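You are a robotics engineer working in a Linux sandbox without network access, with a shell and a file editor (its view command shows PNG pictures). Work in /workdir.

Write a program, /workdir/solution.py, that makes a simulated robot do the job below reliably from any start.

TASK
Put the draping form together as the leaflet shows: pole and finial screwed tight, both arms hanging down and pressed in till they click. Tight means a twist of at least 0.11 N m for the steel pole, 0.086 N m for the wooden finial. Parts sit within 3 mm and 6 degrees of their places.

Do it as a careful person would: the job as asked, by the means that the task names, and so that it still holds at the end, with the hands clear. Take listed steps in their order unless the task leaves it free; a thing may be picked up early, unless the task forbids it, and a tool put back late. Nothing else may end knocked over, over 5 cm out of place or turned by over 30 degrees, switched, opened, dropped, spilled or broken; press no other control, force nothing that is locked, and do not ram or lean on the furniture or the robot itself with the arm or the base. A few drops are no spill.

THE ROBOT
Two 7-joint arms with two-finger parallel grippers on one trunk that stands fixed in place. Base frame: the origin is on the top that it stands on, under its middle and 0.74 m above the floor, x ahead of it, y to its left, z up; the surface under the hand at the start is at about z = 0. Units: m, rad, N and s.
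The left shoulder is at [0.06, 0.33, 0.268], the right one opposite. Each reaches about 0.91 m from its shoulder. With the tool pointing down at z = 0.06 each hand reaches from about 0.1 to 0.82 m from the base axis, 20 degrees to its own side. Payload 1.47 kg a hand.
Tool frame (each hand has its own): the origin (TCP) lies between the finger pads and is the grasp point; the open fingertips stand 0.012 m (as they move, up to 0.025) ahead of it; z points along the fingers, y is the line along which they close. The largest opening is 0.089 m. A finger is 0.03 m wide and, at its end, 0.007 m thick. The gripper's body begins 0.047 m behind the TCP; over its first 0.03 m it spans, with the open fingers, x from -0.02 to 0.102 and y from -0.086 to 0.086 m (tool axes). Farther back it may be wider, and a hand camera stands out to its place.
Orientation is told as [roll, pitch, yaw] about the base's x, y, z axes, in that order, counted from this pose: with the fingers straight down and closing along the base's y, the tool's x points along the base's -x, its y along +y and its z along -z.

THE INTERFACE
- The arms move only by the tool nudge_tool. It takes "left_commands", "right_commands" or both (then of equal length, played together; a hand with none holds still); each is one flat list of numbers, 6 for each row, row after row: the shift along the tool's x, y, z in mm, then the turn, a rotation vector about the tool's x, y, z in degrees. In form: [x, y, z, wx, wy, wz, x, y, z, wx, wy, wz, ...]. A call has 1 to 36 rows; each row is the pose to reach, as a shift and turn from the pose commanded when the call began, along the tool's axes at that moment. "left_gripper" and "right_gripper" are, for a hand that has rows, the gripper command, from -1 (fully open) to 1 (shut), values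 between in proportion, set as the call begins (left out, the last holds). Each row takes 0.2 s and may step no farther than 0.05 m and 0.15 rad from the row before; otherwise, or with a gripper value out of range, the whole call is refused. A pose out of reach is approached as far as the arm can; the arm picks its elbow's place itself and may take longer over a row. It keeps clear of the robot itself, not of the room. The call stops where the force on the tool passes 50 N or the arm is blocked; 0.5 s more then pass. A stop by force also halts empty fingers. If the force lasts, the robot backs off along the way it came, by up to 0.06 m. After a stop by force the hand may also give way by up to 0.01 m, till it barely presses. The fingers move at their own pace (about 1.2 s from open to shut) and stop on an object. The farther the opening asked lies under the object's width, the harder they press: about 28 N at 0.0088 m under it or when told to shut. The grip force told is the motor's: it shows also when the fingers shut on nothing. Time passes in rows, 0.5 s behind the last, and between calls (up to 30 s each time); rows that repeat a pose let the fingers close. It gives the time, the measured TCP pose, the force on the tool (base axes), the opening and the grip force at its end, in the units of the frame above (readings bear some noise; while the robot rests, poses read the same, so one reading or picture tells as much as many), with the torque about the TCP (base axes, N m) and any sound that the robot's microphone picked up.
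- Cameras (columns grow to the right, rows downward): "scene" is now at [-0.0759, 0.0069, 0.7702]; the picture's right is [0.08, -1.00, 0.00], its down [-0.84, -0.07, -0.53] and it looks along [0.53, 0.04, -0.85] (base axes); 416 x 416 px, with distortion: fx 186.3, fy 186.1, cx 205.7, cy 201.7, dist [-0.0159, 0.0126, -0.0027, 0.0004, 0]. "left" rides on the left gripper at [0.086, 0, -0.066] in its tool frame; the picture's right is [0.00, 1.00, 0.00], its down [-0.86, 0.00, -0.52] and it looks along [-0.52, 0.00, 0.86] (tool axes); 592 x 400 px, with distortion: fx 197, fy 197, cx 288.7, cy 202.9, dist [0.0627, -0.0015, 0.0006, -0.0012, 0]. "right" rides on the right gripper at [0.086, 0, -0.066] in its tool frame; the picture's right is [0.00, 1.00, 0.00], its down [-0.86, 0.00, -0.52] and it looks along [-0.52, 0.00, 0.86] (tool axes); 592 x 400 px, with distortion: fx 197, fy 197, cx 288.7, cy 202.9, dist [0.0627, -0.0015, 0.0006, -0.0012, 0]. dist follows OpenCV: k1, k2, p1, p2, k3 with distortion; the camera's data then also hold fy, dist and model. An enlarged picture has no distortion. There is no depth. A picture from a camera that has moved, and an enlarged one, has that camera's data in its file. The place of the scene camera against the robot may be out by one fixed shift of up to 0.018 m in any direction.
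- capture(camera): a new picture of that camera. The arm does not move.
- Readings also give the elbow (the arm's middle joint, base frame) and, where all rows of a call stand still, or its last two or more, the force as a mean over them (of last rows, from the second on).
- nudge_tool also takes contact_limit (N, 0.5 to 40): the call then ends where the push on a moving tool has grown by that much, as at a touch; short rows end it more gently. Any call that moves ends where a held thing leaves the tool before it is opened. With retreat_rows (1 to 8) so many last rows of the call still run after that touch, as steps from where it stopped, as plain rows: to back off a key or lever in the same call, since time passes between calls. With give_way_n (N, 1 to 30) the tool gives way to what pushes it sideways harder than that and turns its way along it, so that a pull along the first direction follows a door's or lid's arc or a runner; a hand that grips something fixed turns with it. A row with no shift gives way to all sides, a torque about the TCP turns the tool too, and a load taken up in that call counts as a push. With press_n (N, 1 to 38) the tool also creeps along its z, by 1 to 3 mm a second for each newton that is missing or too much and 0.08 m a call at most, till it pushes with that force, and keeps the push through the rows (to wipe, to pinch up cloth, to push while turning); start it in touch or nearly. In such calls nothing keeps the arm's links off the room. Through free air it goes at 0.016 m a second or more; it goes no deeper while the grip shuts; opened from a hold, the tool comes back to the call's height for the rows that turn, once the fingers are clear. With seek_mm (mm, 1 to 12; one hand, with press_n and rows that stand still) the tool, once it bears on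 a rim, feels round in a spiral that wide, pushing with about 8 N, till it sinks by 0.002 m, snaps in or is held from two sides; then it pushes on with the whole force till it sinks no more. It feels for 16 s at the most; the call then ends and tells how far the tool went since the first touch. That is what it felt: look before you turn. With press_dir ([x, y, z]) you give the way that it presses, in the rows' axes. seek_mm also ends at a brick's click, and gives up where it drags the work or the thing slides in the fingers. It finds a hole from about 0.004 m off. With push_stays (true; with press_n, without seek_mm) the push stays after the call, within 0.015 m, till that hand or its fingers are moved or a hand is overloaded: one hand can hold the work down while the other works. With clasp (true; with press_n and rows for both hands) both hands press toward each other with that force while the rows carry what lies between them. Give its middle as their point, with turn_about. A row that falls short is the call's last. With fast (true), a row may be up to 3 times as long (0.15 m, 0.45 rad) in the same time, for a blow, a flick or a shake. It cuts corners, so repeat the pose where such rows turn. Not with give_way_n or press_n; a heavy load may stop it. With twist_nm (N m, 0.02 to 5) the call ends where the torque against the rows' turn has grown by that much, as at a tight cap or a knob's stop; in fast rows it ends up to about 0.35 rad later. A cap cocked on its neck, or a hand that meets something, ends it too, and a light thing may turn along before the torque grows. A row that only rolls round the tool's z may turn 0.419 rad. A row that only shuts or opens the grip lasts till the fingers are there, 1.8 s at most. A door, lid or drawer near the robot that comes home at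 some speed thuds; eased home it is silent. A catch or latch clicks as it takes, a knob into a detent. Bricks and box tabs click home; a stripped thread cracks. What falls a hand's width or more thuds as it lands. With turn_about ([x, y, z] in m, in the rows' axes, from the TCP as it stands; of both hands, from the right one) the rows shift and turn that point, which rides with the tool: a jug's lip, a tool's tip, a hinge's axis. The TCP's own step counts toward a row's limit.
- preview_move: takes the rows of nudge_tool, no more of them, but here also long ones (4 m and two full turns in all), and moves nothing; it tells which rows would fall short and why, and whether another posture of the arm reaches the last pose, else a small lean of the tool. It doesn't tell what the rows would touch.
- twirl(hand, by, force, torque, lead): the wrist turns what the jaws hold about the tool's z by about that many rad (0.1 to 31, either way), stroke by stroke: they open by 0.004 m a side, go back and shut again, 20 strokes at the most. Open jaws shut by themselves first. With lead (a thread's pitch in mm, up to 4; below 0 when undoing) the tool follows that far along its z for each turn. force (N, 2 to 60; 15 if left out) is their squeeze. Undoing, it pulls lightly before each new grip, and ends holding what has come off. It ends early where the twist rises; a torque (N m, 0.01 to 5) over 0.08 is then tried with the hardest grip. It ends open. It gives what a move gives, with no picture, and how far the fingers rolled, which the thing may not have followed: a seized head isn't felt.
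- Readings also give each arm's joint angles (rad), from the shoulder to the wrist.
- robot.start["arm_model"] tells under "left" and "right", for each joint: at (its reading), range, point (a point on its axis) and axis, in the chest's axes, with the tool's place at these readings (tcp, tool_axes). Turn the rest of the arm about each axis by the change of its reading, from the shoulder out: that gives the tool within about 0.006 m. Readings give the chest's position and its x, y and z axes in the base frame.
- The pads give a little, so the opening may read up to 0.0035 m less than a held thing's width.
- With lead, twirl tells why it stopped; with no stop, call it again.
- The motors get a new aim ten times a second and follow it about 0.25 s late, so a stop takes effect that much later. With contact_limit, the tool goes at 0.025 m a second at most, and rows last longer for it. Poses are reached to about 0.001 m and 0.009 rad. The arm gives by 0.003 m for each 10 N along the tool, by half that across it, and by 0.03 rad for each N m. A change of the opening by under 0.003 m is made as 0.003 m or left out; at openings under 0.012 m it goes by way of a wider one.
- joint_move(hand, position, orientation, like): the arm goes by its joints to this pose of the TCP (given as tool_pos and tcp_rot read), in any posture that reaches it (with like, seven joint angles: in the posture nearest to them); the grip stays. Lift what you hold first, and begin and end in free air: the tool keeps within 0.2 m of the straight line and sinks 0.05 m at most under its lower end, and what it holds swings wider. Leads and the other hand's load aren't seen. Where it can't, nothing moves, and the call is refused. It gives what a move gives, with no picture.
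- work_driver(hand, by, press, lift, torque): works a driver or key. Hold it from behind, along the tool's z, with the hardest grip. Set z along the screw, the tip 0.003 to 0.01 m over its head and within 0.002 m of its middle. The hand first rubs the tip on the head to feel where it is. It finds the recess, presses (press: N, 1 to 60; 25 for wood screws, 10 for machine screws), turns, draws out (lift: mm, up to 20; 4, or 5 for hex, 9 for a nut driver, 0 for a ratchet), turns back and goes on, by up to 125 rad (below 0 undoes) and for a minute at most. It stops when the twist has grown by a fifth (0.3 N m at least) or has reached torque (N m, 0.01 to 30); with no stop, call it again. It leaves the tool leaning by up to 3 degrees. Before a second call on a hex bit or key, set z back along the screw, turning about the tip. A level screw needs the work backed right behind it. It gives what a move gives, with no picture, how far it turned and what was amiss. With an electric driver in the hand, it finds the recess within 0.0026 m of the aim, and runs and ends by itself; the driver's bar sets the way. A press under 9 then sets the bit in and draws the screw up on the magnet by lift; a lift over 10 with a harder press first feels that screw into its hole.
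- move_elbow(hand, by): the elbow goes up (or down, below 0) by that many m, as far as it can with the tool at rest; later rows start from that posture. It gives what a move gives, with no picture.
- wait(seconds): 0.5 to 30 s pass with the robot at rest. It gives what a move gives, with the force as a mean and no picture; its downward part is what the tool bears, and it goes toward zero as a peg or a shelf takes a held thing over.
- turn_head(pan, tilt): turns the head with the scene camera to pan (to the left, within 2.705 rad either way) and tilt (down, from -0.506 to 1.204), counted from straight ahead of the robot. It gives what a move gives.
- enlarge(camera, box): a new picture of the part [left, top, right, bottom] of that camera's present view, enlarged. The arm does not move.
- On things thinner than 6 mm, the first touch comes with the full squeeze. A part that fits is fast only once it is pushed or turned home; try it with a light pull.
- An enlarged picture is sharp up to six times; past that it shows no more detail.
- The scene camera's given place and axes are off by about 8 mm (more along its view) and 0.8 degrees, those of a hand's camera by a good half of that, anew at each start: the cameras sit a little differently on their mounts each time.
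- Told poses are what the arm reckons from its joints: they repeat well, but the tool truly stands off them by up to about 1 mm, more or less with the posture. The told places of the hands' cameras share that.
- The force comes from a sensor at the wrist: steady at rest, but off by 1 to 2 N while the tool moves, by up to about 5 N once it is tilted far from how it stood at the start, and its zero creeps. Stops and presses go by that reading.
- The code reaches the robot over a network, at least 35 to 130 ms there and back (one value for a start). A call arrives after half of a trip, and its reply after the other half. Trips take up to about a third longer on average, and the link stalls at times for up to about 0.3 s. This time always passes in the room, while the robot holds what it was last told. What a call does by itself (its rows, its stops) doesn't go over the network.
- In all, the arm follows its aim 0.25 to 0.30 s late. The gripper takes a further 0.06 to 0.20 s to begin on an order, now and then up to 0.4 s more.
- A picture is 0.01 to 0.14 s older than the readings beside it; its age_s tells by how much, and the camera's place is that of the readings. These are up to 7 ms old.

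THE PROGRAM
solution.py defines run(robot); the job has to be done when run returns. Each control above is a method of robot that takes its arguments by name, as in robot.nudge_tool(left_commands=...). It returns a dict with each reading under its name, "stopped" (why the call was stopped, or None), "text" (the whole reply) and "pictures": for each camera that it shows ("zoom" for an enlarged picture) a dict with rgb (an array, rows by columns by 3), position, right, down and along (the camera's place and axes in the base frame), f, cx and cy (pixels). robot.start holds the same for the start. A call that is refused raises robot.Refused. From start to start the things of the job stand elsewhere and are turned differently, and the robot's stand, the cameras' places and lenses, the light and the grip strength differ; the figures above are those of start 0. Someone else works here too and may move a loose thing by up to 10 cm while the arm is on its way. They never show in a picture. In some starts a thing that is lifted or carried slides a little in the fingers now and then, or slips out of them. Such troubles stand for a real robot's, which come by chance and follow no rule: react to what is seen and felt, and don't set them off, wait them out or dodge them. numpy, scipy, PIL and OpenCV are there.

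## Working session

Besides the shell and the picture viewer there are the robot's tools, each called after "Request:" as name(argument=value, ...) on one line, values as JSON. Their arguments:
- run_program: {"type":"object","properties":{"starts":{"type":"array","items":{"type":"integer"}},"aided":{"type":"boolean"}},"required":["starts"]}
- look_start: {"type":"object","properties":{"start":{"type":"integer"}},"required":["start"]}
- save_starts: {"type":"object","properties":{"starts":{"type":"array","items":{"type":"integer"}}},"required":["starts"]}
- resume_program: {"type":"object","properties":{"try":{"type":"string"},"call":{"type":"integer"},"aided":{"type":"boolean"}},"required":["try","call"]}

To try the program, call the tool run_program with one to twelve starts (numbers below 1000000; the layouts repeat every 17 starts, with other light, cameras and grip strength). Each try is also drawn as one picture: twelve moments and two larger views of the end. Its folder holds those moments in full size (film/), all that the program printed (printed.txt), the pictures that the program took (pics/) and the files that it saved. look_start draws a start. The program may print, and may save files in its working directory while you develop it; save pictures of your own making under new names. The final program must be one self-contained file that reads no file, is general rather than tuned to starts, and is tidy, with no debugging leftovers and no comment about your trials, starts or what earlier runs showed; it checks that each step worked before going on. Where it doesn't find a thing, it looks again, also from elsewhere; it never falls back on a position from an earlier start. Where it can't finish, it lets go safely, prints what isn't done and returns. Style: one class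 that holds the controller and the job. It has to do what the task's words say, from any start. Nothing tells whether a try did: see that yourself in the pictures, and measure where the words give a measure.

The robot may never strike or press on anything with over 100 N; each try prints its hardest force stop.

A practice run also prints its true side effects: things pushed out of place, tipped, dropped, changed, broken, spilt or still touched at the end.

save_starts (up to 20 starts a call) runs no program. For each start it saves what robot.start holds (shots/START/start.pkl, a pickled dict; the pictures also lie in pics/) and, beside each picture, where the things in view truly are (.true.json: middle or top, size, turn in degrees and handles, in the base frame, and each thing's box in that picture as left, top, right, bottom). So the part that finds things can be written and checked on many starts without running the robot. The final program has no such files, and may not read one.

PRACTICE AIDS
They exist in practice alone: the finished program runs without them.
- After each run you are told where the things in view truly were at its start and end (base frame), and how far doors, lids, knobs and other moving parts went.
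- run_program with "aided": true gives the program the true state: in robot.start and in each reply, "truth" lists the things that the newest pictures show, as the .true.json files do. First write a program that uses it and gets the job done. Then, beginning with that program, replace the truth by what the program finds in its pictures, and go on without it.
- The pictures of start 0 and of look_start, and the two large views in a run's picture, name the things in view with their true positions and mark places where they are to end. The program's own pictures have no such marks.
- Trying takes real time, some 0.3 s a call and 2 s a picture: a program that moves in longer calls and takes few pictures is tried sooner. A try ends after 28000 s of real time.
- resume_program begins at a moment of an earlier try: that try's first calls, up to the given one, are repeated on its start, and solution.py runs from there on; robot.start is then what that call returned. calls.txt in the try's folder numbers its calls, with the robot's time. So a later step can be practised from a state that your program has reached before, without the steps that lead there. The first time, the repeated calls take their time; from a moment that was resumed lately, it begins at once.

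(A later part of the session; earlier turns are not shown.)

```bash
cd /workdir; cat src/40_handling.py
```

```text
    # ---- Taking and setting down ----

    def holder(self, name):
        return next((hand for hand in HANDS if self.held[hand] and self.held[hand][0] == name), None)

    def park(self, hand, avoid=None):
        """Takes a hand up to its own side, clear of any balls to avoid; a load is kept as level as it is."""
        spots = np.array([(.2, .56, .5), (.27, .5, .5), (.33, .42, .52), (.3, .33, .56), (.05, .64, .5), (-.12, .6, .5)])
        spots[:, 1] *= np.sign(self.arms[hand].points[0, 1])
        situation = self.situation(hand)
        if avoid is not None:
            situation.other = np.vstack([situation.other[0], avoid[0]]), np.r_[situation.other[1], avoid[1] + 0.01]
        if (np.linalg.norm(self.tool(hand)[:3, 3] - spots, axis=1).min() > 0.01
                or self.room(situation, self.joints(hand)[None])[0] < -0.005):
            attitude = shift(-self.tool(hand)[:3, 3]) @ self.tool(hand) if self.held[hand] else FINGERS_DOWN
            tracks = [[shift(spot) @ turn(Z * angle) @ attitude] for spot in spots for angle in AROUND[::3]]
            if self.go_to_best(hand, tracks, [situation], np.repeat(np.arange(len(spots)), 8)) is None and avoid is not None:
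                self.park(hand)

    def descents(self, hand, tools, top, touching, **changes):
        """Tracks that come straight down to these tool poses from a height, and their situations."""
        heights = np.linspace(top, 0, int(top / 0.05) + 2)
        close = self.situation(hand, touching=(*touching, 'table'), **changes)
        return (np.array([[shift(0, 0, height) @ tool for height in heights] for tool in tools]),
                [self.situation(hand, **changes)] + [close] * (len(heights) - 1))

    def pick_plan(self, hand, name, grip, **changes):
        return self.descents(hand, self.things[name] @ grip.tools, self.lift(name), [name],
                             opening=grip.width + PLAY, load=None, **changes)

    def lift(self, name):
        """How far a thing has to be lifted to come free; a cage that has fallen round the pole has to clear its tip."""
        return 0.25 if name == 'cage' and np.linalg.norm((self.things[name] - self.things['foot'])[:2, 3]) < 0.065 else 0.075

    def pick_options(self, name, grips, **changes):
        """The hands and grips that can take a thing, each with its cost, the cheapest first."""
        options = [(grip.penalty + self.rate(hand, *self.pick_plan(hand, name, grip, other=None, **changes))[1].min(), hand, grip)
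                   for hand in HANDS for grip in grips]
        return sorted((option for option in options if np.isfinite(option[0])), key=lambda option: option[0])

    def seat(self, name):
        """Where a part of the stack belongs."""
        base, height, _ = SEATS[name]
        return self.things[base] @ shift(0, 0, height)

    def seat_plan(self, hand, name, hold, turns=AROUND, **changes):
        """Tracks that lower a part, held at the pose hold in the tool frame, onto its seat."""
        tools = [self.seat(name) @ turn(Z * angle) @ inverse(hold) for angle in turns]
        top = SEATS[name][2] + (0.09 if name == 'cage' else 0.035)
        return self.descents(hand, tools, top, self.form, load=(name, hold), things={name: None}, **changes)

    def choose_grip(self, name, grips, onward):
        """The hand and the grip that can best take a thing and go on by the plan that onward makes for them, or None."""
        best, choice = np.inf, None
        for cost, hand, grip in self.pick_options(name, grips)[:12]:
            if cost < best - 0.5:
                cost += self.rate(hand, *onward(hand, inverse(grip.tools[0]), opening=grip.width + PLAY, other=None))[1].min()
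                self.note('  option', name, hand, cost)
                if cost < best:
                    best, choice = cost, (hand, grip)
        return choice

    def bed(self, name):
        """A loose thing's pose; for an arm, a level one at its middle that does not roll with it."""
        if not name.startswith('arm'):
            return self.things[name]
        limb = self.things[name] @ LIMB
        return shift(place(limb, -0.075 * Z)) @ turn(Z * bearing(limb[:3, 2]))

    def grasp(self, hand, name, grip):
        """Shuts the fingers on a thing, after a last look at it."""
        self.set_opening(hand, grip.width + PLAY)
        index = self.approach(hand, *self.pick_plan(hand, name, grip))
        if index is None:
            raise Setback(f'the {name} is out of reach')
        views, grasp = [], inverse(self.bed(name)) @ self.things[name] @ grip.tools[index]
        for height in (0.075, 0.035):
            self.glide(hand, shift(0, 0, height) @ self.bed(name) @ grasp, rest=1)
            views.append(self.zoom(hand, place(self.things[name], self.kind(name).points), 0.014))
            if not self.refit(name, views):
                raise Setback(f'the {name} is not where it was')
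        goal = self.bed(name) @ grasp
        self.glide(hand, shift(0, 0, 0.03) @ goal)
        self.glide(hand, goal, step=0.005, rest=1, contact_limit=5)
        if self.tool(hand)[2, 3] > goal[2, 3] + 0.002:
            self.shunned[hand].append(self.joints(hand))
            raise Setback(f'the fingers were held up on their way to the {name}')
        self.steer(hand, (0, 0, 0), goal[:3, 3], 0.8 * MM)
        self.clasp(hand, name, self.things[name], grip.width)
        self.things[name] = None

    def clasp(self, hand, name, pose, width):
        """Shuts the fingers on a thing of about this width, which then is the hand's load."""
        self.set_opening(hand, 0)
        self.note('closed', name, self.opening(hand), self.now[hand + '_finger_force'], self.force(hand))
        if abs(self.opening(hand) - width) > 0.0055:
            raise Setback(f'the fingers did not close on the {name} as they should')
        self.held[hand], self.girths[hand] = (name, inverse(self.tool(hand)) @ pose), self.opening(hand)

    def take(self, hand, name, grip):
        lift = self.lift(name)
        self.grasp(hand, name, grip)
        self.slide(hand, lift * Z, step=0.01, rest=1)
        self.look_at_load(hand)

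    def refit(self, name, views):
        """Corrects a thing's pose by close pictures; tells whether they show it there."""
        spread = {'finial': (5, 5, 1, 3, 3, 8), 'pole': (5, 5, 1, 0, 0, 2)}.get(
            name, (5, 5, .2, 0, 0, 4 * (self.kind(name).period > 0)))
        pose = self.things[name]
        guess = self.polish(views, self.loose_guess(name, pose) if name.startswith('arm') else self.guess(name, pose, spread))
        self.note('close look', name, guess.score, guess.worst, guess.count, (guess.pose - self.things[name])[:3, 3] / MM)
        if guess.worst > 0.42:
            self.things[name] = guess.pose
        return guess.worst > 0.42

    def load_pose(self, hand):
        return self.tool(hand) @ self.held[hand][1]

    def load_guess(self, hand, hold=None):
        """A guess for a load; it is free in the ways in which it can shift between the pads."""
        name, hold = self.held[hand][0], self.held[hand][1] if hold is None else hold
        if name.startswith('arm'):
            along = place(inverse(hold @ LIMB), (0, 0, .012))[2]
            return self.guess(name, hold, (1.5, 1, 1.5, 1.5, 1.5, 5), hand=hand, pivot=hold @ LIMB @ shift(0, 0, along))
        if name == 'finial':
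            return self.guess(name, hold, (1.5, .5, 1.5, 5, 2, 0), hand=hand, pivot=frame(place(hold, .023 * Z), hold[:3, 2], Y))
        return self.guess(name, hold, (2, .7, 2, .5, 2, .5), hand=hand, pivot=shift(0, 0, .012))

    def slips(self, hand, slides, swings):
        """Guesses for a load that has slid down by these ways and swung between the pads by these angles."""
        name, hold = self.held[hand]
        pivot, down = self.load_guess(hand).pivot, unit(-self.tool(hand)[2, :3] * (1, 0, 1))
        axis, swivels = Y @ pivot[:3, :3], (0, -12, 12) if name == 'finial' else [0]
        return [self.load_guess(hand, shift(down * slide) @ pivot @ turn(axis * swing * DEG) @ turn(X * swivel * DEG)
                                @ inverse(pivot) @ hold) for slide in slides for swing in swings for swivel in swivels]

    def look_at_load(self, hand):
        """Measures how the load sits in the fingers; it may have slid or swung between them."""
        name, hold = self.held[hand]
        kind = self.kind(name)
        load = self.best_fit([self.zoom(hand, place(self.load_pose(hand), kind.points), 0.014)], self.slips(hand, (0, .004), [0]))
        if load.score < (0.8 if name == 'finial' else 0.6):
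            wide = self.zoom(hand, place(self.load_pose(hand), kind.points), 0.014 + 0.5 * kind.radius)
            rival = self.best_fit([wide], self.slips(hand, (0, .008), range(-48, 49, 8 if kind.radius > 0.04 else 16)))
            self.fit([self.zoom(hand, place(self.tool(hand) @ rival.pose, kind.points), 0.014)], [rival])
            load = rival if rival.score > load.score + 0.08 else load
        self.note('load', name, load.score, load.count, (load.pose - hold)[:3, 3] / MM, rotation_vector(load.pose @ inverse(hold)) / DEG)
        if load.score < 0.3:
            raise Setback(f'the {name} cannot be seen in the fingers')
        self.held[hand] = name, load.pose

    def form_guess(self, spread):
        """All that is put together so far, as one thing to be fitted."""
        return self.joint_guess({name: self.things[name] for name in self.form}, spread)

    def move_form(self, foot):
        change = foot @ inverse(self.things['foot'])
        self.things.update({name: change @ self.things[name] for name in self.form})

    def form_points(self):
        return np.concatenate([place(self.things[name], self.kind(name).points) for name in self.form])

    def look_at_form(self, hand):
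        form = self.form_guess((4, 4, .2, 0, 0, 0))
        self.fit([self.zoom(hand, self.form_points())], [form], (30, 20, 14, 8, 4, 2.5))
        self.note('form', form.score, form.count, (form.pose - self.things['foot'])[:3, 3] / MM)
        if form.score < 0.4:
            raise Setback('the form is not where it was')
        self.move_form(form.pose)

    def line_up(self, hand, views):
        """Measures the load and what it goes on in the same pictures."""
        name, hold = self.held[hand]
        on_torso = 'torso' in self.form
        load = self.load_guess(hand)
        base = self.upper_guess((1, 1, .5, 1, 1, 3)) if on_torso else self.form_guess((1.5, 1.5, .3, 0, 0, 0))
        self.fit(views[:1], [base], (30, 20, 14, 8))
        self.fit(views, [load, base], (20, 14, 8, 4, 2.5))
        self.note('line up', name, load.score, load.count, (load.pose - hold)[:3, 3] / MM, base.score, base.count, (base.pose - self.things[base.names[0]])[:3, 3] / MM)
        if min(base.score, load.score) < 0.3:
            raise Setback(f'the {name} cannot be lined up with the form')
        self.held[hand] = name, load.pose
        (self.move_upper if on_torso else self.move_form)(base.pose)

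    def gap(self, hand):
        """How high the load is over its seat."""
        return self.load_pose(hand)[2, 3] - self.seat(self.held[hand][0])[2, 3]

    def mouth(self, hand):
        """The point of the load that meets the pole or the stud first, in the load's own frame."""
        return Z * (0.062 if self.held[hand][0] == 'cage' else 0)

    def upright(self, hand, spot):
        """The tool's pose that has the load standing upright at a spot."""
        return frame(spot, Z, self.load_pose(hand)[:3, 1]) @ inverse(self.held[hand][1])

    def hover(self, hand, height, aside=np.zeros(3)):
        """Brings the load upright over its seat, at this height."""
        name, hold = self.held[hand]
        target = place(self.seat(name), height * Z) + aside
        self.glide(hand, self.upright(hand, target), step=0.01, rest=1)
        self.steer(hand, place(hold, self.mouth(hand)), target + self.mouth(hand))

    def lower(self, hand, height, aside):
        """Lowers the load along its seat's axis to this height over the seat; tells whether it was held up."""
        name, mouth = self.held[hand][0], self.mouth(hand)
        way = place(self.seat(name), mouth + height * Z) + aside - place(self.load_pose(hand), mouth)
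        way[:2] *= 0.7
        stopped = self.slide(hand, way, step=0.003, rest=2, contact_limit=7)['stopped']
        return bool(stopped) or self.gap(hand) > height + 0.0015

    def feel_down(self, hand, low, play):
        """Lowers the load to within the play of a height. It eases away from what presses on it sideways,
        and where it is held up it tries a little to each side."""
        unloaded, aside, centre, misses = self.force(hand), np.zeros(3), np.zeros(3), 0
        phase, deepest = self.random.uniform(0, 2 * np.pi), self.gap(hand)
        for _ in range(30):
            height = max(self.gap(hand) - 0.02, low)
            held_up = self.lower(hand, height, aside)
            push = (self.force(hand) - unloaded) * (1, 1, 0)
            self.note('lowered', self.held[hand][0], held_up, self.gap(hand) / MM, self.force(hand) - unloaded, aside[:2] / MM, (self.load_pose(hand) - self.seat(self.held[hand][0]))[:2, 3] / MM)
            if self.gap(hand) < low + play and (held_up or height == low):
                return
            if self.gap(hand) < deepest - 0.004:
                deepest, centre, misses = self.gap(hand), aside, 0
            if np.linalg.norm(push) > 1.5:
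                aside = aside + unit(push) * (0.3 + 0.15 * np.linalg.norm(push)) * MM
            elif held_up and misses < 6:
                aside, misses = centre + 2.2 * MM * heading(phase + AROUND[[0, 12, 4, 16, 8, 20]][misses]), misses + 1
                self.slide(hand, 2 * MM * Z)
                self.hover(hand, self.gap(hand), aside)
            elif held_up:
                break
        raise Setback(f'the {self.held[hand][0]} did not go down on to its seat')

    def let_go(self, hand, rise):
        name = self.held[hand][0]
        self.things[name], self.held[hand] = self.load_pose(hand), None
        self.set_opening(hand, self.opening(hand) + PLAY + 0.002)
        self.slide(hand, rise * Z, rest=1)

    def resting(self, name, pose, spot):
        """The thing turned as in this pose, lying on the table with its middle over a spot."""
        kind = self.kind(name)
        return shift(*(spot[:2] - place(pose, kind.middle)[:2]), -place(pose, kind.points)[:, 2].min()) @ pose

    def fallen(self, name, pose):
        """Where to look first for a thing that was lost at this pose."""
        kind = self.kind(name)
        rest = max(kind.rests, key=lambda rest: rest[2, :3] @ pose[2, :3])
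        return self.resting(name, turn(Z * (bearing(pose[:3, 0]) - bearing(rest[:3, 0]))) @ rest, place(pose, kind.middle))

    def free_spots(self, name, start, count=6):
        """Places on the table with much room round them, also once the form stands; the nearer to the start the better."""
        spots = np.array([(x, y, 0.02) for x in np.arange(.18, .62, .03) for y in np.arange(-.42, .43, .03)])
        scenery = self.scenery({name: None, 'outline': self.things['foot']})
        tall = self.distances(spots + 0.12 * Z, scenery)[:, scenery.names != 'table'].min(axis=1)
        low = self.distances(spots, scenery)[:, scenery.names != 'table'].min(axis=1)
        bases = np.min([np.linalg.norm((spots - arm.points[0])[:, :2], axis=1) for arm in self.arms.values()], axis=0)
        ways = np.linalg.norm((spots - start)[:, :2], axis=1)
        merit = np.minimum(low, 0.12) + np.minimum(tall, 0.16) + np.minimum(bases, 0.3) - 0.1 * ways
        merit -= 0.5 * np.maximum(np.linalg.norm(spots - self.things['foot'][:3, 3], axis=1) - 0.27, 0)
        merit[(low < 0.045) | (ways < 0.06) | ~self.on_table(spots, 0.14)] = -np.inf
        chosen = []
        while len(chosen) < count and np.isfinite(merit.max()):
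            chosen.append(spots[merit.argmax()])
            merit[np.linalg.norm(spots - chosen[-1], axis=1) < 0.09] = -np.inf
        return chosen

    @staticmethod
    def above_table(tool, width):
        """Whether the corners of the pads stay off the table."""
        corners = [(x, y * (width / 2 + 0.007), fingertip_reach(width)) for x in (-.015, .015) for y in (-1, 1)]
        return place(tool, corners)[:, 2].min() > 1.4 * MM

    def landing_plan(self, hand, name, hold, rests, spots, **changes):
        """Tracks that set a load down on one of the spots, in one of the attitudes of rests."""
        if not self.kind(name).period:
            hold = frame(hold[:3, 3], hold[:3, 2], Y)
        rests = [rest for rest in rests if self.above_table(self.resting(name, rest, Z) @ inverse(hold), changes['opening'])]
        tools = [self.resting(name, turn(Z * angle) @ rest, spot) @ inverse(hold)
                 for rest in rests for spot in spots for angle in AROUND[::2]]
        tracks, situations = self.descents(hand, tools, 0.06, [], load=(name, hold), things={name: None}, **changes)
        return tracks.reshape(-1, len(situations), 4, 4), situations

    def put_down(self, hand, rests):
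        """Sets the load down on a free spot, in one of the attitudes of rests."""
        name, hold = self.held[hand]
        kind = self.kind(name)
        tracks, situations = self.landing_plan(hand, name, hold, rests, self.free_spots(name, self.load_pose(hand)[:3, 3]),
                                               opening=self.opening(hand) + PLAY)
        index = self.approach(hand, tracks, situations)
        if index is None:
            raise Setback(f'no place was found for the {name}')
        self.glide(hand, shift(0, 0, 0.02) @ tracks[index][-1], rest=1)
        self.look_at_load(hand)
        if self.load_pose(hand)[2, 2] > 0.9:
            self.glide(hand, self.upright(hand, self.load_pose(hand)[:3, 3]), rest=1)
        self.slide(hand, -Z * (place(self.load_pose(hand), kind.points)[:, 2].min() + 0.5 * MM),
                   step=0.003, rest=1, contact_limit=4)
        self.note('set down', name, place(self.load_pose(hand), kind.points)[:, 2].min() / MM, self.force(hand), self.load_pose(hand)[:3, 2])
        self.let_go(hand, 0.06)
        if not self.refit(name, [self.zoom(hand, place(self.things[name], kind.points), 0.014)]):
            self.inspect(name)

    def relocate(self, name, grips, rests):
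        """Moves a thing to a free spot, into one of the attitudes of rests; tells whether any of the grips allowed that."""
        spots = self.free_spots(name, self.things[name][:3, 3])
        lying = self.resting(name, self.things[name], Z)
        choice = self.choose_grip(name, [grip for grip in grips if self.above_table(lying @ grip.tools[0], grip.width)],
                                  lambda hand, hold, **changes: self.landing_plan(hand, name, hold, rests, spots, **changes))
        if choice is not None:
            self.take(choice[0], name, choice[1])
            self.put_down(choice[0], rests)
        return choice is not None

    def side_grips(self, name, leans, change=0, depth=None):
        """Grips across a part that lies on its side, for a hand that then tips it up by the change, in degrees."""
        pose, (height, width, usual) = self.things[name], TIPPING[name]
        level = shift(place(pose, height * Z)) @ turn(Z * bearing(pose[:3, 2]))
        ends_low = abs(change - angle_between(pose[:3, 2], Z) / DEG) > 15
        return [grip(0, width, usual if depth is None else depth, side * (lean + 1e-3),
                     np.clip((abs(lean) - abs(lean - change) * ends_low) / 50, -1, 1) * 0.006, [np.pi * (side < 0)],
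                     (abs(lean - change / 2) / 30 if name == 'finial' else abs(lean) / 30), at=inverse(pose) @ level)
                for lean in leans for side in (1, -1)]

    def draw_out(self, name):
        """Pinches a part above its middle, clear of what lies beside it, and draws it across the table into the open."""
        middle, scenery = place(self.things[name], self.kind(name).middle), self.scenery({name: None})
        ways = np.array([0.04 * heading(angle) for angle in AROUND])
        rooms = self.distances(middle + ways[:, None] * np.array([.25, .5, 1])[:, None], scenery)
        way = ways[rooms[..., scenery.names != 'table'].min(axis=2).sum(axis=1).argmax()]
        choice = self.choose_grip(name, self.side_grips(name, [0], depth=-0.0035), lambda hand, hold, **changes: self.descents(
            hand, [shift(way) @ self.things[name] @ inverse(hold)], 0.06, [name], load=None, **changes))
        if choice is not None:
            self.grasp(choice[0], name, choice[1])
            self.slide(choice[0], way, step=0.005, rest=1, contact_limit=8)
            self.let_go(choice[0], 0.075)
            self.inspect(name)
        return choice is not None

    def turn_over(self, name):
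        """Picks up a disc that lies upside down and passes it to the other hand, which sets it down the right way up."""
        picking, taking = TURNOVERS[name]
        for _, giver, _ in self.pick_options(name, [picking])[:1]:
            self.take(giver, name, picking)
            hold = self.held[giver][1]
            self.held[giver] = name, frame(hold[:3, 3], hold[:3, 2], Y)
            self.hand_over(giver, taking)
            self.put_down(OTHER[giver], tipped(0))

    def stand_up(self, name):
        """Tips a part that lies on its side upright, in as many regrasps as that takes; tells whether it stands."""
        tilts = [angle_between(rest[:3, 2], Z) / DEG for rest in self.kind(name).rests]
        for _ in range(6):
            tilt = angle_between(self.things[name][:3, 2], Z) / DEG
            self.note('tilt', name, tilt)
            if tilt < 15 or name not in TIPPING:
                break
            if tilt > 165 and name in TURNOVERS:
                self.turn_over(name)
                continue
            goal, now = max(other for other in tilts if other < tilt - 15), min(tilts, key=lambda other: abs(other - tilt))
            if not (self.relocate(name, self.side_grips(name, range(0, 61, 10), tilt - goal), tipped(goal, -goal)[:1 + (goal > 0)])
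                    or self.relocate(name, self.side_grips(name, range(-45, 46, 15)), tipped(now, -now))
                    or self.draw_out(name)):
                break
        return self.things[name][2, 2] > 0.96
```

```bash
cd /workdir; cat src/60_job.py
```

```text
    # ---- The stack ----

    def grips(self, name):
        return self.arm_grips(name) if name.startswith('arm') else GRIPS[name]

    def awkward(self, name):
        """Whether a part could hardly be taken as it lies, once all before it are put together."""
        if name == 'finial' and self.things[name][2, 2] < 0.96:
            return True
        later = {**dict.fromkeys(ORDER[:ORDER.index(name)]), 'outline': self.things['foot']}
        return not any(cost < 5 for cost, _, _ in self.pick_options(name, self.grips(name), things=later)[:1])

    def make_room(self):
        """While the form is still low, stands the finial up and moves the parts that would later be out of reach."""
        for name in ('finial', 'plate', 'arm 1', 'arm 2'):
            if self.holder(name):
                self.put_down(self.holder(name), self.any_rest(name))
            if self.things[name] is not None and self.awkward(name):
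                self.inspect(name)
                if name == 'finial':
                    self.stand_up(name)
                if (name.startswith('arm') or self.things[name][2, 2] > 0.96) and self.awkward(name):
                    self.bring_near(name)

    def bring_near(self, name):
        self.relocate(name, self.grips(name), [shift(-self.things[name][:3, 3]) @ self.things[name]])

    def any_rest(self, name):
        """All attitudes in which a load may be set down."""
        rests = list(self.kind(name).rests)
        if name.startswith('arm'):
            return [turn(X * angle) @ rests[0] for angle in AROUND[::2]]
        return rests + [inverse(rest) for rest in rests[1:]] if name in TIPPING else rests[:1]

    def fetch(self, name):
        """Takes a part of the stack, unless a hand has it already, and carries it over its seat.

        Gives the hand, or None if the part has dropped on to its seat by itself."""
        hand = self.holder(name)
        if hand is not None and self.load_pose(hand)[2, 2] < 0.9:
            self.put_down(hand, self.any_rest(name))
            hand = None
        if hand is None:
            self.inspect(name)
            error = inverse(self.seat(name)) @ self.things[name]
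            if name not in THREADS and np.linalg.norm(error[:3, 3]) < 0.004 and error[2, 2] > 0.98:
                return None
            if not self.stand_up(name):
                raise Setback(f'the {name} could not be stood up')
            choice = self.choose_grip(name, GRIPS[name], lambda hand, hold, **changes: self.seat_plan(
                hand, name, hold, AROUND[::2], **changes))
            if choice is None:
                self.bring_near(name)
                raise Setback(f'the {name} was out of reach')
            hand, grip = choice
            self.take(hand, name, grip)
            self.mark(name + '_taken')
        if self.approach(hand, *self.seat_plan(hand, name, self.held[hand][1])) is None:
            raise Setback(f'the {name} cannot be brought to its seat')
        self.rest(hand)
        self.look_at_load(hand)
        return hand

    def thread_on(self, hand, play):
        """Lines the load up with its seat and lowers it; it has to come within this play of the seat."""
        name = self.held[hand][0]
        entry = SEATS[name][2]
        for height in (self.gap(hand), entry + 0.008):
            self.hover(hand, height)
            tip = place(self.seat(name), entry * Z + self.mouth(hand))
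            base = place(self.things['torso'], PARTS['torso'].points) if 'torso' in self.form else self.form_points()
            self.line_up(hand, [self.zoom(hand, base), self.zoom(hand, [tip, self.load_pose(hand)[:3, 3]], 0.03)])
        self.hover(hand, entry + 0.004)
        if name == 'ring':
            self.feel_down(hand, POLE_SHOULDER + 0.008, 0.002)
            self.line_up(hand, [self.zoom(hand, self.form_points())])
            self.hover(hand, POLE_SHOULDER + 0.004)
        self.feel_down(hand, -0.002, play + 0.002)

    def settle(self, name):
        """Counts a part as being on its seat."""
        self.things[name] = frame(self.seat(name)[:3, 3], self.seat(name)[:3, 2], self.things[name][:3, 1])
        self.form.append(name)

    def stack(self, name):
        hand = self.fetch(name)
        if hand is not None:
            self.thread_on(hand, 0.003)
            self.let_go(hand, SEATS[name][2] + 0.03 if name in ('ring', 'cage') else 0.07)
        self.settle(name)

    def true_up(self, hand):
        """Catches the thread of a load that sits askew in the fingers, and takes it anew along its axis."""
        name, hold = self.held[hand]
        if angle_between(hold[:3, 2], -Z) < 2 * DEG and abs(hold[0, 3]) < 0.002:
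            return
        axis = shift(self.load_pose(hand)[:3, 3])
        for _ in range(4):
            self.glide(hand, axis @ turn(-Z * 0.2) @ inverse(axis) @ self.aims[hand])
        pose = frame(self.load_pose(hand)[:3, 3], Z, self.tool(hand)[:3, 1])
        grasp = pose @ GRIPS[name][0].tools[0]
        self.set_opening(hand, GRIPS[name][0].width + PLAY)
        self.glide(hand, grasp, step=0.005, rest=1)
        self.steer(hand, (0, 0, 0), grasp[:3, 3])
        self.held[hand] = name, inverse(self.tool(hand)) @ pose
        self.note('trued up', angle_between(hold[:3, 2], -Z) / DEG, hold[:3, 3] / MM)

    def twirl(self, hand, pitch):
        """Turns what is between the fingers along its thread, backward if the pitch is below zero.

        Gives how far along the thread that was, and whether it ended early."""
        reply = self.call('twirl', hand=hand, by=31 * np.sign(pitch), force=60, torque=0.07 if pitch > 0 else 0.4, lead=pitch)
        self.aims[hand] = self.tool(hand)
        self.note('twirl', reply['stopped'], reply['fingers rolled'], self.gap(hand) / MM if self.held[hand] else None)
        return abs(reply['fingers rolled'] * pitch) * MM / (2 * np.pi), bool(reply['stopped'])

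    def screw_down(self, hand, pitch):
        """Turns the load down its thread till it is snug, and lets go of it; if it jams early, it is taken off again."""
        name, way = self.held[hand][0], 0
        self.true_up(hand)
        for _ in range(6):
            advance, snug = self.twirl(hand, pitch)
            way += advance
            if snug and (way > 0.8 * THREADS[name] or self.gap(hand) < 0.0025):
                self.things[name], self.held[hand] = self.load_pose(hand), None
                return self.settle(name)
            if snug and advance < 0.1 * MM:
                break
        for _ in range(4):
            if self.twirl(hand, -pitch)[1]:
                break
        self.set_opening(hand, 0)
        raise Setback(f'the {name} did not take its thread')

    def screw_pole(self):
        if 'pole' not in self.form:
            hand = self.fetch('pole')
            self.thread_on(hand, 0.007)
            self.screw_down(hand, 1.25)
            self.set_opening(hand, 0.032)
            self.slide(hand, 0.07 * Z, rest=1)
            self.look_at_form(hand)

    def tighten_pole(self):
        """Takes the pole by its collar and swings the hand round it till the twist is well over what is asked."""
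        axis = shift(self.things['pole'][:3, 3])
        swings = [axis @ turn(-Z * angle) @ inverse(axis) for angle in (0, 0.3, 0.6)]
        grasps = np.concatenate([self.things['pole'] @ grip.tools for grip in GRIPS['collar']])
        away = [unit(grasp[:3, 2] * (-1, -1, 0)) * 0.05 + 0.04 * Z for grasp in grasps]
        tracks = [[shift(back) @ grasp, shift(back / 3) @ grasp] + [swing @ grasp for swing in swings]
                  + [swings[-1] @ shift(back) @ grasp] for grasp, back in zip(grasps, away)]

        def situations(hand, **changes):
            return [self.situation(hand, .047, **changes)] + [self.situation(hand, .047, touching=self.form, **changes)] * 5

        hand = min(HANDS, key=lambda hand: self.rate(hand, tracks, situations(hand, other=None))[1].min())
        self.set_opening(hand, 0.047)
        index = self.approach(hand, tracks, situations(hand))
        if index is None:
            raise Setback('the collar of the pole is out of reach')
        self.glide(hand, tracks[index][1], rest=1)
        before = self.things['foot']
        self.look_at_form(hand)
        axis = shift(self.things['pole'][:3, 3])
        grasp = self.things['foot'] @ inverse(before) @ grasps[index]
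        self.glide(hand, grasp, step=0.005, rest=1, contact_limit=6)
        self.steer(hand, (0, 0, 0), grasp[:3, 3])
        twists, unloaded = [0.0, 0.0], self.twist_about(hand, axis[:3, 3])
        self.set_opening(hand, 0)
        while len(twists) < 17 and min(twists[-2:]) < 0.15:
            self.glide(hand, axis @ turn(-Z * 0.04) @ inverse(axis) @ self.aims[hand], rest=1)
            twists.append(self.twist_about(hand, axis[:3, 3]) - unloaded)
        self.note('collar', index, np.array(twists), self.force(hand))
        self.set_opening(hand, 0.047)
        self.slide(hand, unit(self.tool(hand)[:3, 2] * (-1, -1, 0)) * 0.05 + 0.04 * Z)
        if sorted(twists)[-2] < 0.135:
            raise Setback('the pole did not get tight')

    def twist_about(self, hand, point):
        """The torque on the tool about an upright axis through a point."""
        return (self.now[hand + '_torque'] + np.cross(self.tool(hand)[:3, 3] - point, self.force(hand)))[2]

    def hold_plan(self, hand, grips, **changes):
        """Tracks that bring the fingers straight on to the torso, and their situations."""
        torso = changes.get('things', self.things)['torso']
        tools = np.concatenate([torso @ grip.tools for grip in grips])
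        opening = (grips[0].width + PLAY) * (grips[0].width > 0)
        close = self.situation(hand, opening, None, self.form, **changes)
        return (np.array([[tool @ shift(0, 0, -back) for back in (0.075, 0.035, 0)] for tool in tools]),
                [self.situation(hand, opening, None, **changes), close, close])

    @staticmethod
    def penalties(grips):
        return np.concatenate([np.full(len(grip.tools), grip.penalty) for grip in grips])

    def spun(self, angle):
        """Where the torso and all that it carries would be after a spin about the pole."""
        change = self.things['torso'] @ turn(Z * angle) @ inverse(self.things['torso'])
        return {name: change @ self.things[name] for name in self.form[self.form.index('torso'):]}

    def upper_guess(self, spread, angle=0.0):
        """The torso and all that it carries, as one thing to be fitted; it rocks and spins on the tip of the pole."""
        upper = self.joint_guess(self.spun(angle), spread)
        upper.pivot = shift(place(upper.pose, SEATS['torso'][2] * Z))
        return upper

    def move_upper(self, torso):
        change = torso @ inverse(self.things['torso'])
        self.things.update({name: change @ pose for name, pose in self.spun(0).items()})

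    def look_at_torso(self, hand):
        """Finds how the torso stands and how far it has spun on the pole."""
        view = self.zoom(hand, place(self.things['torso'], PARTS['torso'].points), 0.015)
        upper = self.best_fit([view], [self.upper_guess((1.5, 1.5, .5, 1.2, 1.2, 6), angle * DEG)
                                       for angle in sorted(range(-84, 90, 12), key=abs)], (30, 20, 14, 8, 4, 2.5))
        self.note('upper', upper.score, upper.count, (upper.pose - self.things['torso'])[:3, 3] / MM, rotation_vector(upper.pose @ inverse(self.things['torso'])) / DEG)
        if upper.score < 0.35:
            raise Setback('the torso is not where it was')
        self.move_upper(upper.pose)

    def hold_torso(self, hand):
        """Takes the torso by the neck, with the jaws closing along the line of the shoulders."""
        grips = GRIPS['neck']
        self.set_opening(hand, grips[0].width + PLAY)
        tracks, situations = self.hold_plan(hand, grips)
        index = self.go_to_best(hand, tracks, situations, self.penalties(grips))
        if index is None:
            raise Setback('the torso cannot be held')
        grasp = inverse(self.things['torso']) @ tracks[index][-1]
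        self.glide(hand, tracks[index][0], rest=1)
        self.look_at_torso(hand)
        goal = self.things['torso'] @ grasp
        if angle_between(goal[:3, 1], tracks[index][-1][:3, 1]) > 15 * DEG:
            raise Setback('the torso has spun')
        self.glide(hand, goal @ shift(0, 0, -0.04))
        reply = self.glide(hand, goal, step=0.005, rest=1, contact_limit=4)
        self.steer(hand, (0, 0, 0), goal[:3, 3])
        before = self.force(hand)
        self.set_opening(hand, 0)
        self.note('holding', index, reply['stopped'], self.opening(hand), self.force(hand) - before)

    def bar_shoulder(self, hand, drop):
        """Puts the shut fingers in the way of the torso's shoulder, so that it cannot spin on the pole
        when the other hand, having come down by the drop, turns the finial."""
        self.set_opening(hand, 0)
        tracks, situations = self.hold_plan(hand, GRIPS['stop'], other=self.swept_balls(OTHER[hand], drop))
        index = self.go_to_best(hand, tracks, situations)
        if index is None:
            raise Setback('the torso cannot be kept from spinning')
        self.glide(hand, tracks[index][1])
        reply = self.glide(hand, tracks[index][2], step=0.005, contact_limit=3)
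        self.note('bar', index, reply['stopped'])

    def release_torso(self, hand):
        self.set_opening(hand, self.opening(hand) + PLAY)
        self.glide(hand, self.aims[hand] @ shift(0, 0, -0.075))

    def swept_balls(self, hand, drop):
        """The balls of an arm whose hand spins about its axis, this far below where it is."""
        balls = self.hand_balls(0.036)[0]
        balls = np.vstack([np.c_[place(shift(0, 0, drop) @ turn(Z * angle), balls[:, :3]), balls[:, 3]] for angle in AROUND[::2]])
        return self.standing_balls(hand, balls=balls)

    def reach_finial(self, angle):
        """Puts the open fingers of a hand round the finial on the torso, with room to turn by an angle; gives the hand."""
        tools = self.things['finial'] @ GRIPS['finial'][0].tools
        tracks = np.array([[shift(0, 0, .05) @ tool] + [tool @ turn(-Z * angle * share) for share in np.linspace(0, 1, 6)]
                           + [shift(0, 0, .05) @ tool @ turn(-Z * angle)] for tool in tools])

        def situations(hand, **changes):
            close = self.situation(hand, .049, None, self.form, **changes)
            return [self.situation(hand, .049, None, **changes)] + [close] * 7

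        hand = min((hand for hand in HANDS if self.held[hand] is None),
                   key=lambda hand: self.rate(hand, tracks, situations(hand, other=None))[1].min())
        self.set_opening(hand, .049)
        index = self.approach(hand, tracks, situations(hand))
        if index is None:
            raise Setback('the finial is out of reach')
        before = self.things['finial']
        self.glide(hand, tracks[index][0], rest=1)
        self.look_at_torso(hand)
        grasp = shift((self.things['finial'] - before)[:3, 3]) @ tracks[index][1]
        self.glide(hand, grasp, step=0.005, rest=1, contact_limit=4)
        self.steer(hand, (0, 0, 0), grasp[:3, 3])
        return hand

    def leave_finial(self, hand):
        self.set_opening(hand, 0.049)
        self.slide(hand, 0.05 * Z, rest=1)
        self.look_at_torso(hand)

    def screw_finial(self):
        if 'finial' in self.form:
            hand = self.reach_finial(-1.0)
            self.bar_shoulder(OTHER[hand], 0)
            self.twirl(hand, 1.0)
        else:
            hand = self.fetch('finial')
            self.bar_shoulder(OTHER[hand], self.gap(hand))
            self.look_at_load(hand)
            self.thread_on(hand, 0.007)
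            self.mark('finial_on')
            self.screw_down(hand, 1.0)
        twist = self.tighten_finial(hand)
        self.leave_finial(hand)
        self.back_off(OTHER[hand])
        if twist < 0.115:
            raise Setback('the finial did not get tight')

    def tighten_finial(self, hand):
        """Turns the snug finial on in small steps till the twist is well over what is asked; gives the twist."""
        self.glide(hand, self.aims[hand] @ turn(-Z * 0.9), rest=1)
        twists, unloaded = [0.0, 0.0], self.now[hand + '_torque'][2]
        self.set_opening(hand, 0)
        while len(twists) < 24 and min(twists[-2:]) < 0.135:
            self.glide(hand, self.aims[hand] @ turn(Z * 0.04), rest=1)
            twists.append(self.now[hand + '_torque'][2] - unloaded)
        self.note('finial twists', np.array(twists))
        return sorted(twists)[-2]
```

```bash
cd /workdir; cat src/70_arms.py src/80_run.py
```

```text
    # ---- The arms ----

    def arm_grips(self, name):
        """Ways to pick a lying arm up from above, near its middle."""
        limb = self.things[name] @ LIMB
        return [grip(0, .023, .008, tilt, .003 * bool(tilt), [0, np.pi], abs(along + .075) * 30 + abs(tilt) / 20,
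                     at=inverse(self.things[name]) @ shift(place(limb, (0, 0, along))) @ turn(Z * bearing(limb[:3, 2])))
                for along in (-.075, -.06, -.095, -.115) for tilt in (0, 20, -20)]

    def press_plan(self, hand, socket, hold, **changes):
        """The track that brings an arm, held at the pose hold in the tool frame, into a socket, and its situations."""
        seat = changes.get('things', self.things)['torso'] @ socket
        close = self.situation(hand, .048, ('arm', hold), self.form, **changes)
        return (np.array([[seat @ shift(0, 0, -back) @ inverse(hold) for back in (0.07, 0.03, 0)]]),
                [self.situation(hand, .048, ('arm', hold), **changes), close, close])

    def plan_spin(self, presser, socket, holds, limit=np.inf):
        """The cost, the torso's spin and the index of the hold with which a hand can best press an arm in."""
        options, best = [], (limit, None, None)
        for angle in AROUND - np.pi:
            for index, (hold, penalty) in enumerate(holds):
                cost, balls = self.track_balls(presser, *self.press_plan(
                    presser, socket, hold, things=self.spun(angle), other=None), tries=8)
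                options.append((cost + penalty + 0.7 * (abs(angle) > 0.01), angle, index, balls))
        for cost, angle, index, balls in sorted(options, key=lambda option: option[0])[:20]:
            if cost < best[0]:
                plan = self.hold_plan(OTHER[presser], GRIPS['neck'], things=self.spun(angle), other=balls)
                cost += (self.rate(OTHER[presser], *plan)[1] + self.penalties(GRIPS['neck'])).min()
                best = (cost, angle, index) if cost < best[0] else best
        self.note('  spin', presser, *best)
        return best

    def plan_pressing(self, name, socket):
        """Chooses the hand that fetches an arm and then steadies the torso, the grips, and the torso's spin."""
        options, holds = self.pick_options(name, self.arm_grips(name)), [
            (inverse(grip.tools[0]), grip.penalty) for grip in GRIPS['shoulder']]
        best, choice = np.inf, None
        for giver in HANDS:
            for fetching, _, pick in [option for option in options if option[1] == giver][:1]:
                cost, angle, index = self.plan_spin(OTHER[giver], socket, holds, best - fetching)
                if angle is not None:
                    best, choice = fetching + cost, (giver, pick, GRIPS['shoulder'][index], angle)
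        if choice is None:
            self.bring_near(name)
            raise Setback(f'no way was found to mount {name}')
        return choice

    def spin_torso(self, angle):
        """Turns the torso on its pole by the finial."""
        if not angle or abs(angle) < 0.01:
            return
        hand = self.reach_finial(angle)
        self.set_opening(hand, 0)
        self.glide(hand, self.aims[hand] @ turn(-Z * angle), rest=3)
        self.note('spun', angle / DEG, self.force(hand), np.array(self.now[hand + '_torque']))
        self.things.update(self.spun(angle))
        self.leave_finial(hand)

    def meet(self, giver, grip):
        """Holds a load out and brings the other hand near to its grip on it; tells whether both hands got there."""
        taker, hold, opening = OTHER[giver], self.held[giver][1], self.opening(OTHER[giver])
        self.park(taker)
        inward = -0.8 * np.sign(self.arms[giver].points[0, 1])
        tools = np.array([frame(spot, self.random.normal((0, inward, -0.4), 0.5), self.random.normal(size=3))
                          for spot in self.random.uniform((.25, -.35, .12), (.65, .35, .45), (500, 3))])
        giving = np.stack([tools, tools @ shift(0, 0, -.07)], axis=1)
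        backs = np.array([grip.tools[0] @ shift(0, 0, -back) for back in (.07, .03, 0)])
        taking = (tools @ hold)[:, None] @ backs
        postures, costs = self.rate(giver, giving, [self.situation(giver, other=None)] * 2, tries=8)
        chosen = np.flatnonzero(np.isfinite(costs))
        costs[chosen] += self.rate(taker, taking[chosen], [self.situation(taker, opening, other=None)] * 3, tries=8)[1]
        costs += 4 * tools[:, 2, 3]
        self.note('  hand over', np.isfinite(costs).sum(), np.sort(costs)[:4])

        def situations(**changes):
            return [self.situation(taker, **changes)] + [self.situation(taker, touching=['hand'], **changes)] * 2

        for index in np.argsort(costs)[:min(20, np.isfinite(costs).sum())]:
            if (np.isfinite(self.rate(taker, taking[[index]], situations(other=self.standing_balls(giver, postures[index])))[1][0])
                    and self.travel(giver, postures[index], tools[index])):
                self.rest(giver)
                self.look_at_load(giver)
                return self.go_to_best(taker, (self.load_pose(giver) @ backs)[None], situations()) is not None
        return False

    def hand_over(self, giver, grip):
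        """Passes a load to the other hand, which takes it with this grip."""
        taker, name, opening = OTHER[giver], self.held[giver][0], grip.width + 0.02
        self.set_opening(taker, opening)
        if not any(self.meet(giver, grip) for _ in range(3)):
            raise Setback(f'{name} cannot be handed over')
        grasp = self.load_pose(giver) @ grip.tools[0]
        self.glide(taker, grasp @ shift(0, 0, -.04), rest=1)
        seen = self.guess(name, self.load_pose(giver), (2, 2, 2, .5, .5, .5), pivot=self.load_pose(giver))
        self.fit([self.zoom(taker, place(self.load_pose(giver), self.kind(name).points))], [seen], (20, 14, 8, 4, 2.5))
        self.note('taker sees', seen.score, seen.count, (seen.pose - self.load_pose(giver))[:3, 3] / MM)
        grasp = seen.pose @ grip.tools[0]
        self.glide(taker, grasp, step=0.005, rest=1, contact_limit=4)
        self.steer(taker, (0, 0, 0), grasp[:3, 3])
        self.clasp(taker, name, seen.pose, grip.width)
        self.held[giver] = None
        self.set_opening(giver, opening)
        self.glide(giver, self.aims[giver] @ shift(0, 0, -.07), rest=1)
        load = self.load_guess(taker)
        points = place(self.load_pose(taker), self.kind(name).points)
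        self.fit([self.zoom(hand, points) for hand in HANDS], [load], (20, 14, 8, 4, 2.5))
        self.note('handed', load.score, load.count, (load.pose - self.held[taker][1])[:3, 3] / MM, rotation_vector(inverse(self.held[taker][1]) @ load.pose) / DEG)
        self.held[taker] = name, load.pose

    def present(self, hand, socket, gap, aside=(0, 0)):
        """Brings the held arm's peg on to a socket's axis, with this gap between the shoulders."""
        goal, hold = self.things['torso'] @ socket @ shift(*aside, -gap), self.held[hand][1]
        if self.glide(hand, goal @ inverse(hold), step=0.01, rest=1, contact_limit=5)['stopped']:
            raise Setback('the arm met something on its way to the socket')
        self.steer(hand, place(hold, 0.009 * Z), place(goal, 0.009 * Z), 0.3 * MM)

    def watch_socket(self, hand, socket, views):
        """Takes a hand's camera to the side of a socket, well round from earlier views; tells whether it got there."""
        seat = self.things['torso'] @ socket
        target = place(seat, -0.005 * Z)
        lookouts = self.lookouts(target, (.15, .2, .26), np.array((5, 20, 35, 50, 65, 80)) * DEG, AROUND)
        sights = (lookouts @ HAND_CAMERA)[:, :3, 2] @ seat[:3, :3]
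        penalties = 12 * np.linalg.norm((lookouts @ HAND_CAMERA)[:, :3, 3] - target, axis=1) + 2 * np.abs(sights[:, 2] - 0.35)
        for view in views:
            penalties += 6 * (unit(sights[:, :2]) @ unit(view.told[:3, 2] @ seat[:3, :2])) ** 2
        aslant = (sights[:, 2] > 0.12) & (sights[:, 2] < 0.6)
        return self.move_camera(hand, target, 0.03, lookouts[aslant], self.form, penalties[aslant])

    def joint_view(self, hand, socket):
        """The other hand's picture of a socket and of the shoulder that this hand holds to it."""
        return self.zoom(OTHER[hand], [(self.things['torso'] @ socket)[:3, 3], place(self.load_pose(hand), -0.015 * Z)], 0.022)

    def line_up_peg(self, hand, socket):
        """Measures the held arm and its socket in the same pictures, which the other hand takes from two sides."""
        name, views = self.held[hand][0], []
        for gap in (0.018, 0.014):
            if self.watch_socket(OTHER[hand], socket, views):
                if not views:
                    self.look_at_torso(OTHER[hand])
                self.present(hand, socket, gap)
                views.append(self.joint_view(hand, socket))
                hold = self.held[hand][1]
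                load = self.best_fit(views, [self.guess(name, hold @ shift(up * MM, 0, out * MM), (1.5, 1.5, 1.5, 1, 1, 2), hand, hold)
                                             for up in (0, 2, -2, 4, -4, 6) for out in (0, 2, -2)])
                upper = self.upper_guess((1, 1, 1, .8, .8, 1))
                self.fit(views, [load, upper], (20, 14, 8, 4, 2.5))
                self.note('line up', load.score, load.count, upper.score, upper.count, place(inverse(self.things['torso'] @ socket) @ upper.pose @ socket, (0, 0, 0)) / MM, place(inverse(self.held[hand][1]) @ load.pose, (0, 0, 0)) / MM)
                if min(load.score, upper.score) < 0.35:
                    raise Setback(f'{name} cannot be lined up with its socket')
                self.move_upper(upper.pose)
                self.held[hand] = name, load.pose
        if not views:
            raise Setback(f'the socket for {name} cannot be seen')

    def enter_peg(self, hand, socket):
        """Slips the peg lightly into its socket, and sees whether it went in or pushed the torso aside."""
        for aside in np.array([(0, 0), (0, 2), (0, -2), (2, 0), (-2, 0)]) * MM:
            self.present(hand, socket, 0.013, aside)
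            way = (self.things['torso'] @ socket)[:3, 2]
            self.slide(hand, 0.0095 * way, step=0.002, rest=1, contact_limit=2.5)
            guesses = [self.upper_guess((1, 1, .5, .5, .5, 1)) for _ in range(3)]
            for index, guess in enumerate(guesses):
                guess.pose = shift(0.003 * index * way) @ guess.pose
            self.move_upper(self.best_fit([self.joint_view(hand, socket)], guesses).pose)
            self.note('entered', aside / MM, (inverse(self.things['torso'] @ socket) @ self.load_pose(hand))[:3, 3] / MM, np.array([g.score for g in guesses]), self.force(hand))
            if self.shoulder_gap(hand, socket) < 0.0068:
                return
            self.slide(hand, -0.006 * way)
        raise Setback(f'the peg of {self.held[hand][0]} did not go into its socket')

    def shoulder_gap(self, hand, socket):
        return -(inverse(self.things['torso'] @ socket) @ self.load_pose(hand))[2, 3]

    def squeeze(self, hand, seat, most):
        """Pushes along a socket's axis while the other hand pushes back, till the catch snaps; tells whether it did."""
        backer, way = OTHER[hand], seat[:3, 2]
        unloaded = {side: self.force(side) for side in HANDS}
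        push = backing = 0.0
        snapped, gone = False, {side: np.zeros(3) for side in HANDS}
        pushes = []
        while not snapped and push < most and len(pushes) < 45 and not (len(pushes) > 5 and 8 < push < pushes[-5] + 1):
            steps = {hand: way * 0.9 * MM, backer: -way * np.clip(0.25 * (0.9 * push + 1.5 * (push > 2) - backing), -1, 1) * MM}
            snapped = self.heard(self.slide_both(steps), 'snap', 'click')
            gone = {side: gone[side] + steps[side] for side in HANDS}
            push, backing = (unloaded[hand] - self.force(hand)) @ way, (self.force(backer) - unloaded[backer]) @ way
            pushes.append(push)
            self.note('  squeeze', push, backing, gone[hand] @ way / MM, gone[backer] @ way / MM, (self.force(hand) - unloaded[hand]) @ seat[:3, :3], snapped)
        for _ in range(4):
            if max(push, backing) > 2:
                self.slide_both({hand: -way * push * 0.25 * MM, backer: way * backing * 0.25 * MM})
                push, backing = (unloaded[hand] - self.force(hand)) @ way, (self.force(backer) - unloaded[backer]) @ way
                self.note('  relax', push, backing)
        return snapped

    @staticmethod
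    def heard(reply, *sounds):
        return any(sound in line for line in reply['text'].splitlines() if line.startswith('heard') for sound in sounds)

    def mount_arm(self, name, socket):
        if name in self.form:
            return
        if self.holder(name) is None:
            self.inspect(name)
            self.pressing = giver, pick, _, angle = self.plan_pressing(name, socket)
            self.spin_torso(angle)
            self.take(giver, name, pick)
        giver, _, grip, _ = self.pressing
        hand = OTHER[giver]
        if self.held[giver]:
            self.hand_over(giver, grip)
        if self.approach(hand, *self.press_plan(hand, socket, self.held[hand][1])) is None:
            self.spin_torso(self.plan_spin(hand, socket, [(self.held[hand][1], 0)])[1])
            raise Setback(f'{name} cannot be brought to its socket')
        self.rest(hand)
        self.look_at_load(hand)
        self.present(hand, socket, 0.035)
        self.line_up_peg(hand, socket)
        self.enter_peg(hand, socket)
        self.mark(name + '_offered')
        self.hold_torso(giver)
        self.press_arm(hand, socket)

    def press_arm(self, hand, socket):
        """Presses the arm in till it clicks, lets go, and sees that it hangs there."""
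        name, backer = self.held[hand][0], OTHER[hand]
        snapped = self.squeeze(hand, self.things['torso'] @ socket, 39)
        self.note('pressed', snapped, self.shoulder_gap(hand, socket) / MM)
        if not snapped:
            self.slide(hand, -0.012 * (self.things['torso'] @ socket)[:3, 2], step=0.003, contact_limit=4)
            raise Setback(f'{name} did not click')
        self.held[hand], self.things[name] = None, self.things['torso'] @ socket
        self.form.append(name)
        self.set_opening(hand, self.opening(hand) + 2 * PLAY)
        self.glide(hand, self.aims[hand] @ shift(0, 0, -.07), rest=1)
        self.release_torso(backer)
        self.look_at_torso(backer)
        arm = self.guess(name, self.things[name], (2, 2, 2, 1, 1, 2), pivot=self.things[name])
        self.fit([self.zoom(hand, place(self.things[name], self.kind(name).points))], [arm], (20, 14, 8, 4, 2.5))
        self.note('hangs', arm.score, arm.count, (inverse(self.things[name]) @ arm.pose)[:3, 3] / MM, rotation_vector(inverse(self.things[name]) @ arm.pose) / DEG)
        if arm.score < 0.3:
            self.form.remove(name)
            self.things[name] = self.fallen(name, self.things[name])
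            raise Setback(f'{name} did not stay in its socket')

    # ---- The whole of it ----

    def back_off(self, hand):
        """Opens fingers that are shut on something they do not carry, and goes back to where the close work began."""
        self.aims[hand] = self.tool(hand)
        if self.held[hand] is None and self.opening(hand) > 0.003 and self.now[hand + '_finger_force'] > 5:
            self.set_opening(hand, self.opening(hand) + PLAY)
        way = (self.berths[hand] - self.tool(hand))[:3, 3]
        if np.linalg.norm(way) > 0.003 and self.room(self.situation(hand), self.joints(hand)[None])[0] < 0:
            self.slide(hand, way, step=0.01, contact_limit=10)

    def empty_hands(self):
        for hand in HANDS:
            if self.held[hand]:
                self.put_down(hand, self.any_rest(self.held[hand][0]))

    def persist(self, label, step, attempts=14):
        """Tries a step till it works, each time after a new look round; tells whether it did."""
        self.shunned = {hand: [] for hand in HANDS}
        for attempt in range(attempts):
            try:
                if attempt:
                    for hand in HANDS:
                        self.back_off(hand)
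                if attempt and attempt % 2 == 0:
                    self.empty_hands()
                if step != self.survey:
                    self.refresh()
                step()
                return True
            except Setback as setback:
                print(f'{label}: {setback}')
                self.note('SETBACK', label, setback)
                self.mark(f'setback_{self.stage}_{attempt}')
        return False

    def work(self, first=0):
        steps = [('finding the parts', self.survey), ('making room', self.make_room),
                 ('screwing the pole on', self.screw_pole), ('tightening the pole', self.tighten_pole),
                 ('the pincushion', lambda: self.stack('ring')), ('the cage', lambda: self.stack('cage')),
                 ('making room', self.make_room), ('the torso', lambda: self.stack('torso')),
                 ('the neck plate', lambda: self.stack('plate')), ('the finial', self.screw_finial),
                 ('the first arm', lambda: self.mount_arm('arm 1', SOCKETS[0])),
                 ('the second arm', lambda: self.mount_arm('arm 2', SOCKETS[1]))]
        for index, (label, step) in list(enumerate(steps))[first:]:
            self.stage = index
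            if not self.persist(label, step) and step != self.make_room:
                print('Not done: ' + ', '.join(label for label, _ in steps[index:]))
                break
            self.mark(f'step{index}')
        else:
            print('The draping form is put together.')
        self.withdraw()

    def withdraw(self):
        """Lets go of everything and takes both hands clear."""
        for action in (lambda: [self.back_off(hand) for hand in HANDS], self.empty_hands, self.empty_hands,
                       lambda: [self.park(hand) for hand in HANDS]):
            try:
                action()
            except Setback as setback:
                print(f'withdrawing: {setback}')
```

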